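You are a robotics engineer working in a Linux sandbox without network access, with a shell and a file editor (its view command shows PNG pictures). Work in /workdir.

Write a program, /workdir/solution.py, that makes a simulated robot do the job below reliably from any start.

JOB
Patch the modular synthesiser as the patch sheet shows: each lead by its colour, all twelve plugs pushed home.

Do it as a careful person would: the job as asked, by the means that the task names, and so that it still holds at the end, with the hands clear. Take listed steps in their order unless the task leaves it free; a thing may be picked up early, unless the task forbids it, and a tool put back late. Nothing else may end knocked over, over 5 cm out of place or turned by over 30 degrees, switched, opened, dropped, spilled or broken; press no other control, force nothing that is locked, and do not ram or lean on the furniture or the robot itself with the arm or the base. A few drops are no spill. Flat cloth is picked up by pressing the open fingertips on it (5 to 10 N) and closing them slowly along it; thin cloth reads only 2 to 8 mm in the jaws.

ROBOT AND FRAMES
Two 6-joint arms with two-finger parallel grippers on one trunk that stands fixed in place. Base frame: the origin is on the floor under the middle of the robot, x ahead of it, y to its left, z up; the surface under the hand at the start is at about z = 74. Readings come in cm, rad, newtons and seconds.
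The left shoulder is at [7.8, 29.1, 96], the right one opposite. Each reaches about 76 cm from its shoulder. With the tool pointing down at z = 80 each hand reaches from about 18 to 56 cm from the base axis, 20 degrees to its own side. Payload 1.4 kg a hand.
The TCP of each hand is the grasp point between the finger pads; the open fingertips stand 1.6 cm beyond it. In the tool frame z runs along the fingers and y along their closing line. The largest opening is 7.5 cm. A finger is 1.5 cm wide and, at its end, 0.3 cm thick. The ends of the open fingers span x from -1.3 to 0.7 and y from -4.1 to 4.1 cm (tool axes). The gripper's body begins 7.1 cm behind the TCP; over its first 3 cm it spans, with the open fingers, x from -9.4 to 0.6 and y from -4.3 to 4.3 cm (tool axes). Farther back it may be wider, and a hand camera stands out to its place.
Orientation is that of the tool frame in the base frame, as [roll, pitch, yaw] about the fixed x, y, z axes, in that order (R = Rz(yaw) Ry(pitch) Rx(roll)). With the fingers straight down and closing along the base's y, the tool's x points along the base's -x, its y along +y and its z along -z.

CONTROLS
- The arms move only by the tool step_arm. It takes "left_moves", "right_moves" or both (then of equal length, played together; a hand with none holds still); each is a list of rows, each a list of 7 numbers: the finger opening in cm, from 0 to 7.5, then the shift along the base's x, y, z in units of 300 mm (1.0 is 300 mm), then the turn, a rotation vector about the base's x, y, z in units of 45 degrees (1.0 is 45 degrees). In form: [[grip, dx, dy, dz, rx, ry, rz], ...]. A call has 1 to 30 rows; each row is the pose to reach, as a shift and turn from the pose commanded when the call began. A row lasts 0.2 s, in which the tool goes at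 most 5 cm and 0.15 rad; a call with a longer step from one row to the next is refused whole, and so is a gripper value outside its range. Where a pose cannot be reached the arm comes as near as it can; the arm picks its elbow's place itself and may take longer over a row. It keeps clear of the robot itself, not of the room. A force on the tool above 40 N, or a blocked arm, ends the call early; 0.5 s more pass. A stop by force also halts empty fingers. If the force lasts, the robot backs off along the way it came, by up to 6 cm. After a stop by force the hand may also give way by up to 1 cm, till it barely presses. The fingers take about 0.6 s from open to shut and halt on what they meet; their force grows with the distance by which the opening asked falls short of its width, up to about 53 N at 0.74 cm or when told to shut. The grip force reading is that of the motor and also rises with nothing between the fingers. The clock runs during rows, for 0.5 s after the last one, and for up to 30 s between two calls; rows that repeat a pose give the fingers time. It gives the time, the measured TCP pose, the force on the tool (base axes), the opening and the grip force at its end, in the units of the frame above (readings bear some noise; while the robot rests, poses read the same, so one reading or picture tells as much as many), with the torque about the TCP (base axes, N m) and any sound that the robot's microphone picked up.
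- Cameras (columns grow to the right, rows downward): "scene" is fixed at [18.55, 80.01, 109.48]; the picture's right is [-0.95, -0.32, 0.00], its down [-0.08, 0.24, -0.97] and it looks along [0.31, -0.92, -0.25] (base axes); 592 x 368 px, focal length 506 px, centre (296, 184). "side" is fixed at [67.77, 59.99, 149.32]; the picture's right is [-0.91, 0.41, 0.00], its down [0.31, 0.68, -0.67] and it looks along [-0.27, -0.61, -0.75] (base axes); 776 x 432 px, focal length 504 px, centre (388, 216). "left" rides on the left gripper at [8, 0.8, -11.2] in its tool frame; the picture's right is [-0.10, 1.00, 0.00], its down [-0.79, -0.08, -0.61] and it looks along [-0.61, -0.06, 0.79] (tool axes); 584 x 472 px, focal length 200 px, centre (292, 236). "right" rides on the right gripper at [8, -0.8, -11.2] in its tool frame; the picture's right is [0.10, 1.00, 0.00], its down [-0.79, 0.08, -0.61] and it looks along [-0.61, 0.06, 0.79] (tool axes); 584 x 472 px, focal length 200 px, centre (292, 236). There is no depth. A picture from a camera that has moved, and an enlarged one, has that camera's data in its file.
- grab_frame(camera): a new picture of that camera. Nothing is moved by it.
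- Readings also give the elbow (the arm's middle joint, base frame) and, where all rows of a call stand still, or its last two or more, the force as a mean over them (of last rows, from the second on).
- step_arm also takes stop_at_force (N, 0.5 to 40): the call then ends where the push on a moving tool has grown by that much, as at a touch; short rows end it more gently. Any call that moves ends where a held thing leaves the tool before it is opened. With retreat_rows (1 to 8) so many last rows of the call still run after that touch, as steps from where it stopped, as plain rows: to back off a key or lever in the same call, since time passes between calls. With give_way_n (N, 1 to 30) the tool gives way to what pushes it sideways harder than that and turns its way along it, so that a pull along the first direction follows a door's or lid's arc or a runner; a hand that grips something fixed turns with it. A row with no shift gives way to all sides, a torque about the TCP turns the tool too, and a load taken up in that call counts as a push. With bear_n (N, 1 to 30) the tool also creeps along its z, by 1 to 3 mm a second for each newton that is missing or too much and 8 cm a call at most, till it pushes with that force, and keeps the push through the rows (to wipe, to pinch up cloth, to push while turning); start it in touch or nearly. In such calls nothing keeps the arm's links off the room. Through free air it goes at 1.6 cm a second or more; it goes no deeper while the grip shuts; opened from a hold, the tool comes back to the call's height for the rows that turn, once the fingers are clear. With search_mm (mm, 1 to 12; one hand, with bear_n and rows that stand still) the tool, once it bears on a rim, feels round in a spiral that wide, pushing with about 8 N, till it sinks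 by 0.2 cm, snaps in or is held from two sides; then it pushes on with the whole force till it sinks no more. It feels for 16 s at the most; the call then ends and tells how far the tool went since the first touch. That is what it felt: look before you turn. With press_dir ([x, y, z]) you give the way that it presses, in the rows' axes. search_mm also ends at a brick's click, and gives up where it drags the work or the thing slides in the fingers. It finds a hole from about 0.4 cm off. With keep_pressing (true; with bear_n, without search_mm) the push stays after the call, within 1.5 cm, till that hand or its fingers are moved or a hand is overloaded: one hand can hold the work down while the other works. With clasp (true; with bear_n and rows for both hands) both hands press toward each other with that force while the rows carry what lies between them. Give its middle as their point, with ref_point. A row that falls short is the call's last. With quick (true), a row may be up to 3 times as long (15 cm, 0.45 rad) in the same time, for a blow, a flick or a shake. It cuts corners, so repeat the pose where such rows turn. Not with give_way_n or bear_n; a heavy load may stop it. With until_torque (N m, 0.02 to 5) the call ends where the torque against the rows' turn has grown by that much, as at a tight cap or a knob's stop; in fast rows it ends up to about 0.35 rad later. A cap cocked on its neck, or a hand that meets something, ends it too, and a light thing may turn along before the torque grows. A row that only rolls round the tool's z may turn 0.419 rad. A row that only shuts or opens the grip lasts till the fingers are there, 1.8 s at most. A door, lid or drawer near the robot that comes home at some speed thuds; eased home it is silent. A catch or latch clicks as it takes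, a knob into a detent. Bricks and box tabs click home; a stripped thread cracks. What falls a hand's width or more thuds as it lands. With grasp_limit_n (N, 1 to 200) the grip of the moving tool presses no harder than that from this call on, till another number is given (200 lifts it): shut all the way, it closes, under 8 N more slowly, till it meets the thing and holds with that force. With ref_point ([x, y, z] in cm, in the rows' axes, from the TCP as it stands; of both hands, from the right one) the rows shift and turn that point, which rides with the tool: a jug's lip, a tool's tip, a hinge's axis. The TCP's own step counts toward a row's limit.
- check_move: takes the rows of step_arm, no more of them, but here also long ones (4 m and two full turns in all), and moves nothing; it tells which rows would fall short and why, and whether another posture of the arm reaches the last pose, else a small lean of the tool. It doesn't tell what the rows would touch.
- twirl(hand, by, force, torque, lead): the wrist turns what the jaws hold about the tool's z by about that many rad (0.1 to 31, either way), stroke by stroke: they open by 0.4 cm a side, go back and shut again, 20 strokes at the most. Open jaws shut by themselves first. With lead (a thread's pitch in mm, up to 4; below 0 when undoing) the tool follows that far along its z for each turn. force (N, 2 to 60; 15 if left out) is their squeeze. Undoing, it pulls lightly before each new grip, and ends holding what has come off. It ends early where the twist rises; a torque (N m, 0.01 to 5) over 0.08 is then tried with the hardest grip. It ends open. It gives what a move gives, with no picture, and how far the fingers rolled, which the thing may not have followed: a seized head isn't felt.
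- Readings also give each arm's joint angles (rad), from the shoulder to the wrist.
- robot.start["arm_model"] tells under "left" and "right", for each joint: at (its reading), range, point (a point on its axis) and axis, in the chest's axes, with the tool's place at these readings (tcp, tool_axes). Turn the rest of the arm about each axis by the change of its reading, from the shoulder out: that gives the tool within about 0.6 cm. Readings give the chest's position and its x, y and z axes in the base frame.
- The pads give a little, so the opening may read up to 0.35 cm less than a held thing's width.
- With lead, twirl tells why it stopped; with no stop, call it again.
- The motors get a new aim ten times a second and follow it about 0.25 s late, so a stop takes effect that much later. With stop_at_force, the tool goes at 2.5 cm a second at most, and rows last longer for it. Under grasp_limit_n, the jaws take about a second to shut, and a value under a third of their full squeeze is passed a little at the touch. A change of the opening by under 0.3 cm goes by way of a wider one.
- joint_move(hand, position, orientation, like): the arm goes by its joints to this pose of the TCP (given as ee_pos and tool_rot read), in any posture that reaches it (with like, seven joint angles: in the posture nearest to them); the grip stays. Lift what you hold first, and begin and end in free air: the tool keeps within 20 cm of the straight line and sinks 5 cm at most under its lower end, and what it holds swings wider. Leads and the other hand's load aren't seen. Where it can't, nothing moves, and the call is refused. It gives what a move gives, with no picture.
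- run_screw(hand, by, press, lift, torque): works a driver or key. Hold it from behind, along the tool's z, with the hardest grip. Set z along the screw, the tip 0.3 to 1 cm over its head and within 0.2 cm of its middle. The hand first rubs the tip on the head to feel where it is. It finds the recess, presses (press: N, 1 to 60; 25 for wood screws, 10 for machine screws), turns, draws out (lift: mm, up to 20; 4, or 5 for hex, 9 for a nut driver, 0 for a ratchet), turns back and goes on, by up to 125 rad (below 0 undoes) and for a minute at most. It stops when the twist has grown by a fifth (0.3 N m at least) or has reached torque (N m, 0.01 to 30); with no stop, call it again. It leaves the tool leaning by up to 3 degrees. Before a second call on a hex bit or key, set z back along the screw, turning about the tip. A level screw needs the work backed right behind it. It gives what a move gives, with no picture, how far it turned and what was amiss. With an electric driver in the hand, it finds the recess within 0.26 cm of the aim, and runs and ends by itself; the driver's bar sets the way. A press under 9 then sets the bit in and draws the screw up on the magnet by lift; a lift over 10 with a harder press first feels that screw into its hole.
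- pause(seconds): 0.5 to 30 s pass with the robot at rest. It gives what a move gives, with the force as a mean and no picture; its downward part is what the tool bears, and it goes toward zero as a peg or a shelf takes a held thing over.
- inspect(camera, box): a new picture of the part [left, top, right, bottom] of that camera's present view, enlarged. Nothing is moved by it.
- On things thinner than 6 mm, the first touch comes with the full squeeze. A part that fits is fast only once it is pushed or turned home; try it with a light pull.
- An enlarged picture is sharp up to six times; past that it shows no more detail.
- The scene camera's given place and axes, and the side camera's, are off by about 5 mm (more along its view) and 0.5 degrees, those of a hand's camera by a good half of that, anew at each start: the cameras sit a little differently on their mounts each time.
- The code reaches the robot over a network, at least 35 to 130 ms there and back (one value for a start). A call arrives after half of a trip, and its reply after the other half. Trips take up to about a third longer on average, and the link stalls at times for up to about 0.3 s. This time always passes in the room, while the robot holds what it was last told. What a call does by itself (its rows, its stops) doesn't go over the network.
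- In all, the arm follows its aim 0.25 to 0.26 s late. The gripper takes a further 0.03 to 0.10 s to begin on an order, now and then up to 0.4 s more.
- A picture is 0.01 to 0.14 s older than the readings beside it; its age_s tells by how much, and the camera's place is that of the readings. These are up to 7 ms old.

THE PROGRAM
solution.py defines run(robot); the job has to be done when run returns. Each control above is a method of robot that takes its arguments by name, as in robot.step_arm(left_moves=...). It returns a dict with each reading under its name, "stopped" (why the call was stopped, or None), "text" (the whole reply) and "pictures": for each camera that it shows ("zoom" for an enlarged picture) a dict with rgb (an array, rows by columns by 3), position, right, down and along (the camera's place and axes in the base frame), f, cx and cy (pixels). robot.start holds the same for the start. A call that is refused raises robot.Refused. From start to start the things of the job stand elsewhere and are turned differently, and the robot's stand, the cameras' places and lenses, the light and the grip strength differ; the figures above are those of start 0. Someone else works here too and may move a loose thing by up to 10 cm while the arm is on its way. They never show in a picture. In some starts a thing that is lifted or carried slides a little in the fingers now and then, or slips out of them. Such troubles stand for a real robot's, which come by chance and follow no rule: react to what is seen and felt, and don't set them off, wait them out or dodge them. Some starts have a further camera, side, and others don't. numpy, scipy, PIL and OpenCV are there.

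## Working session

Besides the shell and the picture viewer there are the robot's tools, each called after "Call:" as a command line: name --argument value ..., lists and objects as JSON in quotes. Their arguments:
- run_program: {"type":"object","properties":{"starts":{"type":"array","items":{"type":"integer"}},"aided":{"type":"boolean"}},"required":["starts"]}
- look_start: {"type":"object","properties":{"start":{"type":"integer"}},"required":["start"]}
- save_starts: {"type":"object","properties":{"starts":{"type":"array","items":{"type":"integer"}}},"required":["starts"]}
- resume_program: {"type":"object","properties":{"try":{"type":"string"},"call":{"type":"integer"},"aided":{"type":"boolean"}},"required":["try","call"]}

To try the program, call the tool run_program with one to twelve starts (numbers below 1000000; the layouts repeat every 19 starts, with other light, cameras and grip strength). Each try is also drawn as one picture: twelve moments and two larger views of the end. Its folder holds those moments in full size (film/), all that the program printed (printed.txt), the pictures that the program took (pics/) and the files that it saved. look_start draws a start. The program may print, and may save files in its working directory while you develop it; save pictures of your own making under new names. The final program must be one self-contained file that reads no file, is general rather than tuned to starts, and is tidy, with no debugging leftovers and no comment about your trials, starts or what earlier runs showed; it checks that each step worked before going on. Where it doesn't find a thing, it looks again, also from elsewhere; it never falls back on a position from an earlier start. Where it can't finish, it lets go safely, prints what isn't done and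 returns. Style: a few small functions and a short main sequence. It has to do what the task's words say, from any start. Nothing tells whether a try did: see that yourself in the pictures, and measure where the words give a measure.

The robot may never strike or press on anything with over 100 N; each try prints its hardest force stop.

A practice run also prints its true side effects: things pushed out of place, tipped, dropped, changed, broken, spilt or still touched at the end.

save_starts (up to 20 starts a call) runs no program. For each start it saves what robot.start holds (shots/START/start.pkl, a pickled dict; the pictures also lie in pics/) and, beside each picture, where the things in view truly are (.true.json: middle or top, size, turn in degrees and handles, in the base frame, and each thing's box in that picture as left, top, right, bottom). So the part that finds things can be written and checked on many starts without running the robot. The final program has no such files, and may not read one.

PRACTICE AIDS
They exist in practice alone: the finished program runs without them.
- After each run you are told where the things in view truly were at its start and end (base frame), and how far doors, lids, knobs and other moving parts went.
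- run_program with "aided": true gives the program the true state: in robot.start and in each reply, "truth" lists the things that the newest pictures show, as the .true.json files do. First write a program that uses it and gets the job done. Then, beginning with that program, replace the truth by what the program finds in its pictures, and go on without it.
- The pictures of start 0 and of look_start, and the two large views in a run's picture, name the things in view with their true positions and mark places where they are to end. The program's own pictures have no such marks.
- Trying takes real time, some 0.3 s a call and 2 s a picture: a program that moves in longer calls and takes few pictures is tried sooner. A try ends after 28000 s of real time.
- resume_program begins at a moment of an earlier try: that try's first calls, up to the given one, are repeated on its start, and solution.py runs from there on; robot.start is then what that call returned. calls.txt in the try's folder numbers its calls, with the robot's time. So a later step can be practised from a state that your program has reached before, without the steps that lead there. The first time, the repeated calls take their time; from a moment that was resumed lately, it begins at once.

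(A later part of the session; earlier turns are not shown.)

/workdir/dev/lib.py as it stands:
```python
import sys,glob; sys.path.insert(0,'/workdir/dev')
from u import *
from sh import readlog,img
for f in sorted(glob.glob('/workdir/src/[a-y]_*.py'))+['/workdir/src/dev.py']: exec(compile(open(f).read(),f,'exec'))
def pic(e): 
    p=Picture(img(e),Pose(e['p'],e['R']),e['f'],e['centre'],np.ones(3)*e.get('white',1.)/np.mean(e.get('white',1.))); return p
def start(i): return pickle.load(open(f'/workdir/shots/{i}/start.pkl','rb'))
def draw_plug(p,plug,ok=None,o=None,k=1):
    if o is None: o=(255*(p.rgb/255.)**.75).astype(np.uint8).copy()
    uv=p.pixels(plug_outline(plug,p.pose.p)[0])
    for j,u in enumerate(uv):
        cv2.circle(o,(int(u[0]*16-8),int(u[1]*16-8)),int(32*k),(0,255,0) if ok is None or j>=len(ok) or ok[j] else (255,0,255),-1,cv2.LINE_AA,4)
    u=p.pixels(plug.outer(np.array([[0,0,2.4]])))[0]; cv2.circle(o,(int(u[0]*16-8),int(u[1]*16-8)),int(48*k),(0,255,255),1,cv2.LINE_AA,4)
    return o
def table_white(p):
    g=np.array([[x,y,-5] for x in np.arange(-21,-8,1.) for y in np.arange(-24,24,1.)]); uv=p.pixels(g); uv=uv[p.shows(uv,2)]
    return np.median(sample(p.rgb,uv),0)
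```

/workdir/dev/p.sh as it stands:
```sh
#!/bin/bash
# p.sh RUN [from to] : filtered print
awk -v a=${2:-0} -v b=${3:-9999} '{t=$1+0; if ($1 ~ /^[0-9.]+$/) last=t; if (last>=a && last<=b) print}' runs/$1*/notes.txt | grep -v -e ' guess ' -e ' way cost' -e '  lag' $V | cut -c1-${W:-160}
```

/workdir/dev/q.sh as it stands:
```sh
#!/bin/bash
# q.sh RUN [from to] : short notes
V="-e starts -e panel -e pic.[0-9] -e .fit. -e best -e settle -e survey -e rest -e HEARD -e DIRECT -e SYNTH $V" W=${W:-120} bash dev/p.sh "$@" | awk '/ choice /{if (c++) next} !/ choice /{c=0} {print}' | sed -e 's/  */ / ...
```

```bash
cd /workdir; for d in runs/025_*; do echo "== $d"; grep -h -e ASTRAY -e "STOP" $d/notes.txt | grep -v "the arm was blocked" | cut -c1-200; done; grep -c "arm was blocked" runs/025_*/notes.txt
```

```text
== runs/025_start228
  49.0 ASTRAY 6.2 [ 0.14  1.42  0.48  0.89  0.66 -1.08] [ 0.14  1.32  0.54  0.79  0.66 -1.07]
 495.3 STOP stopped in row 3 (left hand): the force on the tool passed its limit at 40 N (the readings are from after the stop); the commanded pose is now the mea
== runs/025_start229
 139.3 STOP stopped in row 6 (left hand): the force on the tool passed its limit at 40 N (the readings are from after the stop); the commanded pose is now the mea
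 223.1 STOP stopped in row 9 (right hand): the held thing left the tool; the commanded pose is now the measured one
 582.9 STOP stopped in row 1 (left hand): the force on the tool passed its limit at 40 N (the readings are from after the stop); the commanded pose is now the mea
== runs/025_start230
 311.8 STOP stopped in row 3 (left hand): the force on the tool passed its limit at 49 N (the readings are from after the stop); the commanded pose is now the mea
== runs/025_start232
 566.0 STOP stopped in row 1 (right hand): the force on the tool passed its limit at 40 N (the readings are from after the stop); the commanded pose is now the me
== runs/025_start234
== runs/025_start235
 238.5 ASTRAY 5.5 [ 0.15 -0.28  2.71  0.19  0.59 -0.05] [ 0.09 -0.48  2.6   0.53  0.63 -0.1 ]
 297.6 STOP stopped in row 8 (left hand): the force on the tool passed its limit at 40 N (the readings are from after the stop); the commanded pose is now the mea
 321.8 ASTRAY 4.6 [ 0.07  0.62  2.98 -1.31  0.84  0.07] [-0.02  0.26  2.85 -0.65  0.92 -0.08]
 350.3 ASTRAY 5.6 [ 0.23 -0.43  3.02 -0.3   0.51 -0.25] [ 0.16 -0.62  2.85  0.05  0.57 -0.29]
 352.2 ASTRAY 6.7 [ 0.34 -0.04  2.97 -0.68  0.42 -0.16] [ 0.18 -0.54  2.91 -0.09  0.55 -0.28]
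 390.3 STOP stopped in row 6 (left hand): the force on the tool passed its limit at 40 N (the readings are from after the stop); the commanded pose is now the mea
== runs/025_start236
  54.4 STOP stopped in row 17 (right hand): the held thing left the tool; the commanded pose is now the measured one
 351.2 STOP stopped in row 5 (right hand): the held thing left the tool; the commanded pose is now the measured one
== runs/025_start237
== runs/025_start239
== runs/025_start241
== runs/025_start244
== runs/025_start245
runs/025_start228/notes.txt:16
runs/025_start229/notes.txt:15
runs/025_start230/notes.txt:6
runs/025_start232/notes.txt:13
runs/025_start234/notes.txt:12
runs/025_start235/notes.txt:5
runs/025_start236/notes.txt:13
runs/025_start237/notes.txt:15
runs/025_start239/notes.txt:12
runs/025_start241/notes.txt:6
runs/025_start244/notes.txt:7
runs/025_start245/notes.txt:14
```

```bash
cd /workdir; export V="-e short -e guess -e place -e lying -e closeview"; bash dev/q.sh 025_start235 205 400
```

```text
 209.7 CYCLE 0 [-0.03 0.19 0.69] [-0.22 0.17 0.4]
 211.3 pushed [-0.46 0.09 -0.49] [3.3, 5.9, 11.8] 1
 215.4 SEATED SEQ PITCH red [0. 15.75 1.] [-0. -0. -1.] | err [1.34 0.36 0.] tilt 0/1
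 215.4 ===== plug_in red 1
 221.7 found red [-6.75 12.42 -2.86] [-0.23 0.51 -0.83] | err [1.26 0.47 0.14] tilt 34/35
 221.7 choice 4.7 l phi53 tilt27 skew0 e0.75 aside0.39 gap0.60 fault0.00 m3.5 tr0.00 OSC PITCH [-6.75 12.42 -2.86]
 226.7 close red [-6.68 12.42 -2.96] [-0.23 0.51 -0.83] | err [1.32 0.46 0.04] tilt 34/35
 235.4 width 0.02 [2.07 -0.06 -4.94]
 238.5 ASTRAY 5.5 [0.15 -0.28 2.71 0.19 0.59 -0.05] [0.09 -0.48 2.6 0.53 0.63 -0.1]
 240.3 PRINT Trouble: the left arm was held up on its way
 245.1 ===== plug_in red 1
 250.5 found red [-6.53 12.42 -3.7] [-0.24 0.52 -0.82] | err [1.47 0.47 -0.7] tilt 35/35
 250.5 choice 4.2 l phi68 tilt32 skew0 e0.60 aside0.24 gap0.70 fault0.00 m2.5 tr0.00 OSC PITCH [-6.53 12.42 -3.7]
 256.8 UNLOCATED
 262.8 close red [-6.91 12.47 -2.91] [-0.24 0.51 -0.82] | err [1.1 0.52 0.09] tilt 35/35
 274.0 width 0.02 [0.41 0.59 -0.6]
 277.0 PRINT Trouble: the jaws didn't close on the plug alone
 281.7 ===== plug_in red 1
 287.2 found red [-6.33 12.51 -3.41] [-0.24 0.55 -0.8] | err [1.53 0.55 -0.41] tilt 37/35
 287.2 choice 4.4 l phi69 tilt11 skew23 e0.59 aside0.35 gap0.62 fault0.00 m2.0 tr0.00 None [-6.33 12.51 -3.41]
 294.2 close red [-6.68 12.39 -2.87] [-0.13 0.53 -0.84] | err [1.18 0.43 0.13] tilt 33/35
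 297.6 STOP  8 (left hand): the force on the tool passed its limit at 40 N (the readings are from after th
 299.4 PRINT Trouble: the left arm was held up on its way
 303.9 ===== plug_in red 1
 309.4 found red [-6.32 12.35 -4.01] [-0.23 0.54 -0.81] | err [1.55 0.39 -1.01] tilt 36/35
 309.4 choice 1.9 l phi67 tilt33 skew0 e0.60 aside0.34 gap0.65 fault0.00 m1.6 tr0.00 OSC PITCH [-6.32 12.35 -4.01]
 315.9 close red [-6.68 12.39 -2.88] [-0.16 0.53 -0.83] | err [1.18 0.43 0.12] tilt 34/35
 321.8 ASTRAY 4.6 [0.07 0.62 2.98 -1.31 0.84 0.07] [-0.02 0.26 2.85 -0.65 0.92 -0.08]
 322.8 PRINT Trouble: the left arm was held up on its way
 327.5 ===== plug_in red 1
 332.8 found red [-6.18 12.75 -3.65] [-0.28 0.53 -0.8] | err [1.68 0.79 -0.65] tilt 37/35
 332.8 choice 0.0 l phi70 tilt7 skew25 e0.52 aside0.40 gap0.46 fault0.00 m1.4 tr0.00 None [-6.18 12.75 -3.65]
 339.3 close red [-6.61 12.41 -2.93] [-0.27 0.53 -0.8] | err [1.25 0.45 0.07] tilt 36/35
 347.3 width 0.0 [0.46 1.11 -4.34]
 350.3 ASTRAY 5.6 [0.23 -0.43 3.02 -0.3 0.51 -0.25] [0.16 -0.62 2.85 0.05 0.57 -0.29]
 351.2 HALTED [0.25 -0.44 0.17 -0.52 -2.11 0.57] 0.8999999999999773 None
 352.2 ASTRAY 6.7 [0.34 -0.04 2.97 -0.68 0.42 -0.16] [0.18 -0.54 2.91 -0.09 0.55 -0.28]
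 353.1 HALTED [-0.33 -0.45 -0.34 0.38 0.86 -1.86] 0.9000000000000341 None
 353.1 PRINT Trouble: the left arm was held up on its way
 356.5 ===== plug_in red 1
 364.8 found red [-6.29 13.41 -3.99] [-0.26 0.51 -0.82] | err [1.57 1.45 -0.99] tilt 35/35
 364.8 choice 1.6 l phi65 tilt32 skew0 e0.60 aside0.37 gap0.41 fault0.00 m1.5 tr0.00 OSC PITCH [-6.29 13.41 -3.99]
 374.9 close red [-6.64 12.36 -2.87] [-0.07 0.54 -0.84] | err [1.22 0.4 0.13] tilt 33/35
 374.9 choice 7.7 l phi68 tilt19 skew0 e0.60 aside0.40 gap0.77 fault0.00 m3.7 tr0.00 OSC PITCH [-6.64 12.36 -2.87]
 381.8 close red [-6.39 12.23 -3.08] [-0.16 0.46 -0.87] | err [1.47 0.27 -0.08] tilt 29/35
 390.3 STOP  6 (left hand): the force on the tool passed its limit at 40 N (the readings are from after th
 391.3 width 1.05 [0.37 -0.32 0.03]
 397.6 in hand red [0.07 12.62 5.92] [-0.1 -0.02 -0.99] | err [1.29 0.41 0.02] tilt 6/8
```

```bash
cd /workdir; export V="-e short -e guess -e place -e lying -e closeview -e way"; bash dev/q.sh 025_start228 20 145;  bash dev/q.sh 025_start228 380 530
```

```text
 20.9 found orange [10.84 7.65 -4.38] [-0.02 1. -0.]
 20.9 found orange [11.36 -18.82 -4.4] [0.02 -1. -0.]
 20.9 choice -1.1 PIN r phi130 tilt-10 skew-13 e0.46 aside0.14 gap0.38 fault0.00 m0.7 tr0.00 None [11.36 -18.82 -4.
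 42.2 UNLOCATED
 47.3 close orange [10.96 -18.85 -4.4] [0.04 -1. 0.]
 49.0 ASTRAY 6.2 [0.14 1.42 0.48 0.89 0.66 -1.08] [0.14 1.32 0.54 0.79 0.66 -1.07]
 49.8 HALTED [-1.23 -21.92 0.93 -7.5 0.47 -3.76] 0.7999999999999972 None
 59.9 ===== fetch orange 0
 70.2 found orange [10.78 7.66 -4.37] [-0.02 1. -0.]
 70.2 found orange [11.29 -18.7 -4.4] [0.02 -1. -0.]
 70.2 choice -1.9 PIN r phi130 tilt-14 skew-12 e0.51 aside0.34 gap0.28 fault0.07 m-0.7 tr0.00 None [11.29 -18.7 -4
 85.5 UNLOCATED
 90.7 close orange [11.06 -18.6 -4.4] [0.02 -1. 0.]
 98.5 width 0.02 [-0.35 0.27 0.46]
 101.1 PRINT Trouble: the jaws didn't close on the plug alone
 107.6 ===== fetch orange 0
 119.2 found orange [10.86 7.83 -4.4] [0.04 1. 0.]
 119.2 found orange [11.72 -18.4 -4.4] [0.19 -0.98 -0.]
 119.2 choice -2.1 NECK l phi119 tilt13 skew0 e0.39 aside-0.37 gap-0.06 fault0.07 m-1.8 tr0.00 None [10.86 7.83 -4.4 
 127.1 close orange [10.92 7.81 -4.39] [0.04 1. 0.]
 134.1 width 0.0 [0.12 0.01 -0.3]
 137.8 PRINT Trouble: the jaws didn't close on the plug alone
 144.2 ===== fetch orange 0
 383.1 SEATED SEQ PITCH red [0. 15.75 1.] [0. -0. -1.] | err [0.5 -0.45 -0.4] tilt 0/0
 383.1 AGAIN SEQ PITCH l phi49 tilt0 skew0 e0.75 aside0.00 gap2.63 fault0.00 m6.5 tr0.00
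 391.3 width 1.09 [0.1 0.05 0.06]
 394.5 STOP  10 (left hand): blocked
 394.5 pushed [-0.08 0.03 -0.09] [-7.4, 2.8, 10.7] 1
 398.7 ===== plug_in red 1
 402.9 found red [-12. 5.44 -3.73] [-0.86 -0.11 -0.5] | err [0.49 -0.46 0.07] tilt 60/63
 402.9 choice 7.6 l phi56 tilt0 skew0 e0.75 aside0.00 gap0.73 fault0.00 m6.4 tr0.00 OSC PITCH [-12. 5.44 -3.73]
 407.5 close red [-11.99 5.44 -3.81] [-0.71 -0.08 -0.7] | err [0.5 -0.46 -0.01] tilt 45/63
 407.5 choice 7.7 l phi50 tilt0 skew0 e0.75 aside-0.00 gap1.44 fault0.00 m6.5 tr0.00 OSC PITCH [-11.99 5.44 -3.81]
 410.0 close red [-11.98 5.44 -3.83] [-0.92 -0.09 -0.39] | err [0.52 -0.46 -0.03] tilt 67/63
 410.0 choice 7.5 l phi64 tilt0 skew0 e0.74 aside0.01 gap0.71 fault0.00 m6.3 tr0.00 OSC PITCH [-11.98 5.44 -3.83]
 412.5 close red [-11.99 5.46 -3.81] [-0.66 -0.08 -0.75] | err [0.51 -0.44 -0.01] tilt 42/63
 412.5 PRINT Trouble: the red plug isn't where it was seen
 418.6 ===== plug_in red 1
 423.9 found red [-11.98 5.41 -3.82] [-0.89 -0.09 -0.44] | err [0.51 -0.49 -0.02] tilt 64/63
 423.9 choice 7.1 l phi61 tilt0 skew0 e0.75 aside0.01 gap0.74 fault0.00 m6.3 tr0.00 OSC PITCH [-11.98 5.41 -3.82]
 427.1 close red [-11.94 5.45 -3.88] [-0.7 -0.09 -0.71] | err [0.55 -0.45 -0.08] tilt 45/63
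 427.1 choice 7.7 l phi49 tilt0 skew0 e0.72 aside-0.01 gap1.35 fault0.00 m6.5 tr0.00 OSC PITCH [-11.94 5.45 -3.88]
 429.4 close red [-11.92 5.46 -3.9] [-0.87 -0.09 -0.48] | err [0.57 -0.44 -0.1] tilt 61/63
 429.4 choice 7.4 l phi59 tilt0 skew0 e0.66 aside-0.00 gap0.76 fault0.00 m6.4 tr0.00 OSC PITCH [-11.92 5.46 -3.9]
 431.7 close red [-12.05 5.47 -3.72] [-0.97 -0.09 -0.23] | err [0.44 -0.43 0.08] tilt 77/63
 440.3 width 0.21 [-0.14 0.08 -0.98]
 443.6 PRINT Trouble: the jaws didn't close on the plug alone
 448.9 ===== plug_in red 1
 453.7 found red [-12.9 4.82 -4.4] [-0.99 -0.11 0.] | err [0.5 -0.49 -0.4] tilt 90/67
 453.7 choice 3.2 PIN l phi127 tilt0 skew0 e0.60 aside0.38 gap1.74 fault0.00 m1.7 tr0.25 None [-12.9 4.82 -4.4]
 462.2 close red [-12.76 4.83 -3.97] [-0.9 -0.17 -0.39] | err [0.64 -0.48 0.03] tilt 67/67
 462.2 choice 7.0 l phi66 tilt0 skew0 e0.75 aside0.01 gap0.74 fault0.00 m6.1 tr0.00 OSC PITCH [-12.76 4.83 -3.97]
 468.7 close red [-12.83 4.9 -4.16] [-0.83 -0.16 -0.54] | err [0.57 -0.4 -0.16] tilt 58/67
 473.2 width 1.06 [0.06 -0.17 -0.02]
 477.9 in hand red [-0.23 11.9 6.3] [-0.15 -0. -0.99] | err [0.51 -0.5 0.] tilt 9/10
 480.6 from side red [0.01 12.18 3.51] [-0.02 0. -1.] | err [0.44 -0.61 0.01] tilt 1/1
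 480.6 held phi 76 [-0.58 0.04 -0.23]
 480.6 lean 2 gap 0.58 (0.03)
 489.3 CYCLE 0 [0.08 0.05 0.64] [-0.12 -0.05 0.02]
 491.6 STOP  6 (left hand): blocked
 491.6 pushed [-0.08 -0.12 0.05] [-0.4, 1.2, 7.3] 1
 495.3 STOP  3 (left hand): the force on the tool passed its limit at 40 N (the readings are from after th
 501.1 ===== plug_in red 2
 525.4 PRINT Trouble: no loose red plug is in view
```

```bash
cd /workdir; sed -n '/^ 221.7 choice/,/^ 240.3/p' runs/025_start235/notes.txt | cut -c1-190; cat dev/multi.py
```

```text
#!/usr/bin/env python3
# multi.py RUNPREFIX start:idx ... montage over runs
import sys; sys.path.insert(0,'/workdir/dev')
exec(open('/workdir/dev/lib.py').read())
C={}; ims=[]; names=[]
for a in sys.argv[2:]:
    s,ii=a.split(':')
    L=C.setdefault(s,None) or readlog(f'{sys.argv[1]}_start{s}'); C[s]=L
    for i in map(int,ii.split(',')):
        p=pic(L[i]); o=(255*(p.rgb/255.)**.7).astype(np.uint8).copy()
        for f in L[i]['fits'][-1:]: draw_plug(p,Pose(*f['plug']),f['ok'],o,1.2)
        o=cv2.resize(o,None,fx=584/o.shape[1],fy=584/o.shape[1],interpolation=cv2.INTER_AREA)
        ims.append(o); names.append(f"{s}:{i} {L[i]['tag']} {L[i]['clock']:.0f}s")
n=len(ims); cols=min(n,2 if n==4 else 3 if n<=6 else 4 if n<=12 else 5 if n<=20 else 6)
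save('a',mont(ims,cols,min(1,1700/584/cols),names))
```

```bash
cd /workdir; awk '$1>=221.6 && $1<=241' runs/025_start235/notes.txt | grep -v -e " fit " -e starts -e guess | cut -c1-190; awk '$1>=294 && $1<=300' runs/025_start235/notes.txt | grep -v -e " fit " -e starts -e guess | cut -c1-190;  awk '$1>=315 && $1<=323' runs/025_start235/notes.txt | grep -v -e " fit " -e starts -e guess | cut -c1-190
```

```text
 221.7   lag [-1.2  0.3  2.1 -2.6 -0.7  0.7] [1.1, -0.3, 0.8]
 221.7    short [ -1.61 -10.43  11.17  -5.84   3.16  -1.71] slack [ 4.47 13.43  8.19  9.6   8.17  5.82]
 221.7 pic 61 left  real 411
 221.7 panel 318 479 164 212 doubt 1.7 [ 0.11 -0.5   0.11] [-0.29  0.11  0.02]
 221.7 lying {'orange': 63, 'red': 42, 'yellow': 319, 'blue': 421, 'green': 370, 'purple': 475}
 221.7 pic 62 left  real 413
 221.7   best red 5.0 26.9 [-6.75 12.42 -2.86] [-0.23  0.51 -0.83]
 221.7 found red [-6.75 12.42 -2.86] [-0.23  0.51 -0.83] | err [1.26 0.47 0.14] tilt 34/35
 221.7   choice 4.7 l phi53 tilt27 skew0 e0.75 aside0.39 gap0.60 fault0.00 m3.5 tr0.00 OSC PITCH [-6.75 12.42 -2.86]
 221.7 closeview 1.0
 221.7 way cost 1.0 (1.0) [0. 0. 7.] [0. 0. 0.]
 226.7    short [-0.26  6.77  0.96  4.34  2.16 -2.34] slack [ 4.43 12.83  8.33  9.    8.49  6.18]
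 226.7 pic 63 left  real 419
 226.7 panel 251 436 124 188 doubt 1.6 [-0.04  0.61 -0.05] [ 0.04 -0.13  0.06]
 226.7 pic 64 left  real 421
 226.7   best red 5.5 28.2 [-6.68 12.42 -2.96] [-0.23  0.51 -0.83]
 226.7 close red [-6.68 12.42 -2.96] [-0.23  0.51 -0.83] | err [1.32 0.46 0.04] tilt 34/35
 228.9   lag [  3.3  18.    4.3 -47.5   0.3   3. ] [0.2, -0.4, 1.2]
 228.9   rest [  12.3   229.58   30.52 -275.97   -6.05   13.64]
 229.7   lag [  3.6  17.9   4.3 -47.3  -0.    3.2] [0.5, -0.4, 1.1]
 229.7    short [  13.52  228.44   30.16 -274.98   -8.68   14.8 ] slack [ 5.03 13.43  8.93  9.6   7.89  6.78]
 229.7 settle 0 [ 0.84 -0.16 -3.91] [-0.27 -0.35 -0.1 ]
 230.8   lag [  3.7  17.9   4.1 -48.3  -0.9   3. ] [-1.2, -1.0, -0.2]
 230.8   rest [  13.71  228.47   28.33 -279.95    0.56   12.84]
 231.6   lag [  3.4  18.    4.  -48.1  -0.8   2.8] [0.4, 0.5, 0.9]
 231.6    short [  12.    229.4    27.24 -278.91    1.44   11.13] slack [ 5.63 14.03  9.53  9.6   7.68  7.38]
 231.6 settle 1 [ 1.03 -0.14 -3.75] [-0.12 -0.96  0.26]
 232.7   lag [  3.2  18.7   3.9 -48.4  -0.7   2.9] [0.5, -0.7, 0.2]
 232.7   rest [  10.25  238.5    25.93 -280.73    1.47   11.51]
 233.5   lag [  3.2  18.7   3.9 -48.3  -0.7   2.9] [0.1, -0.4, 0.8]
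 233.5    short [  10.14  238.43   25.37 -280.05    1.53   11.4 ] slack [ 6.23 14.63 10.13  9.6   7.45  7.98]
 233.5 settle 2 [ 1.   -0.17 -3.9 ] [ 0.05 -0.66  0.14]
 234.4   lag [  8.6  25.7  -0.4 -55.8  -5.5   6.1] [0.7, -0.2, 0.8]
 234.4 settle P [ 2.07 -0.05 -4.95] [ 0.05 -0.66  0.14]
 235.4   lag [  8.5  25.6  -0.4 -55.7  -5.5   6. ] [0.6, -0.6, 0.1]
 235.4 width 0.02 [ 2.07 -0.06 -4.94]
 235.4 pic 65 side took real 429
 236.7   lag [  8.5  25.7  -0.5 -55.7  -5.5   6. ] [-0.2, -0.7, 0.7]
 238.5   lag [ 11.1  15.3  11.8 -56.9  -5.2   7.9] [0.2, 1.5, -0.4]
 238.5 ASTRAY 5.5 [ 0.15 -0.28  2.71  0.19  0.59 -0.05] [ 0.09 -0.48  2.6   0.53  0.63 -0.1 ]
 240.3 PRINT Trouble: the left arm was held up on its way
 240.3 pic 66 side trouble real 435
 240.3 way cost 2.1 (2.1) [0. 0. 7.] [0. 0. 0.]
 294.2   lag [-2.7 -0.7  2.5 -1.2  2.3 -0.3] [-1.0, 0.5, 0.6]
 294.2    short [ -5.74 -27.02   7.98   1.65   9.38 -12.35] slack [ 8.   17.42 14.4   8.75  9.96  9.8 ]
 294.2 pic 78 left  real 496
 294.2 panel 159 460 124 204 doubt 1.7 [0.03 0.48 0.3 ] [ 0.09 -0.1   0.15]
 294.2 pic 79 left  real 497
 294.2   best red 6.0 28.7 [-6.68 12.39 -2.87] [-0.13  0.53 -0.84]
 294.2   best red 0.9 12.9 [ 8.77 11.5  -4.44] [-0.99  0.15  0.  ]
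 294.2 close red [-6.68 12.39 -2.87] [-0.13  0.53 -0.84] | err [1.18 0.43 0.13] tilt 33/35
 297.6 STOP stopped in row 8 (left hand): the force on the tool passed its limit at 40 N (the readings are from after the stop); the commanded pose is now the mea
 299.4   lag [-2.4 -2.9 -1.3  7.2  1.7 -2.7] [-0.1, -1.0, -3.3]
 299.4 PRINT Trouble: the left arm was held up on its way
 299.4 pic 80 side trouble real 507
 299.4 way cost 2.1 (2.1) [ 0.  0. 18.] [0. 0. 0.]
 315.0   lag [ 1.2  2.3  1.3 -4.3  0.1  0. ] [0.2, 0.1, 1.7]
 315.0   rest [ 13.13  13.54  -2.06 -17.29  -8.28   8.88]
 315.9   lag [ 1.2  2.3  1.3 -4.3  0.1  0. ] [0.6, 1.4, 0.8]
 315.9    short [ 13.15  13.78  -2.46 -17.16  -8.29   8.91] slack [ 6.59 18.02 13.43  9.35  8.86  8.  ]
 315.9 pic 84 left  real 525
 315.9 panel 138 457 139 210 doubt 1.5 [0.2  0.54 0.38] [ 0.13 -0.1   0.21]
 315.9 pic 85 left  real 527
 315.9   best red 6.0 29.9 [-6.68 12.39 -2.88] [-0.16  0.53 -0.83]
 315.9 close red [-6.68 12.39 -2.88] [-0.16  0.53 -0.83] | err [1.18 0.43 0.12] tilt 34/35
 318.0   lag [ 16.7  23.2  14.6 -95.4  -9.4  20.4] [0.3, -0.3, 0.7]
 318.0   rest [  76.76  295.28  117.61 -563.12  -66.6   124.84]
 318.8   lag [ 16.7  23.2  14.5 -95.4  -9.4  20.4] [-0.8, -0.1, 1.1]
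 318.8    short [  76.76  295.45  117.21 -562.89  -66.6   124.84] slack [ 7.19 18.62 14.03  9.6   9.46  8.6 ]
 318.8 settle 0 [-0.24  2.08 -2.39] [-1.58 -2.57 -1.47]
 319.9   lag [ 17.2  24.4  14.1 -98.8  -9.5  20.5] [0.7, -0.4, -0.1]
 319.9   rest [  78.86  310.56  113.09 -583.12  -66.23  124.78]
 320.8   lag [ 17.3  24.4  14.1 -98.9  -9.5  20.6] [0.0, 0.1, -0.8]
 320.8    short [  79.35  310.69  113.21 -583.85  -66.55  125.4 ] slack [ 7.79 19.22 14.4   9.6  10.06  9.2 ]
 320.8 settle 1 [-0.03  1.96 -2.5 ] [-1.95 -2.99 -1.35]
 321.8   lag [  18.6   26.4   14.7 -109.5  -10.    22.4] [-0.5, 0.8, -0.7]
 321.8 ASTRAY 4.6 [ 0.07  0.62  2.98 -1.31  0.84  0.07] [-0.02  0.26  2.85 -0.65  0.92 -0.08]
 322.8 PRINT Trouble: the left arm was held up on its way
 322.8 pic 86 side trouble real 534
 322.8 way cost 2.1 (2.1) [ 0.  0. 18.] [0. 0. 0.]
```

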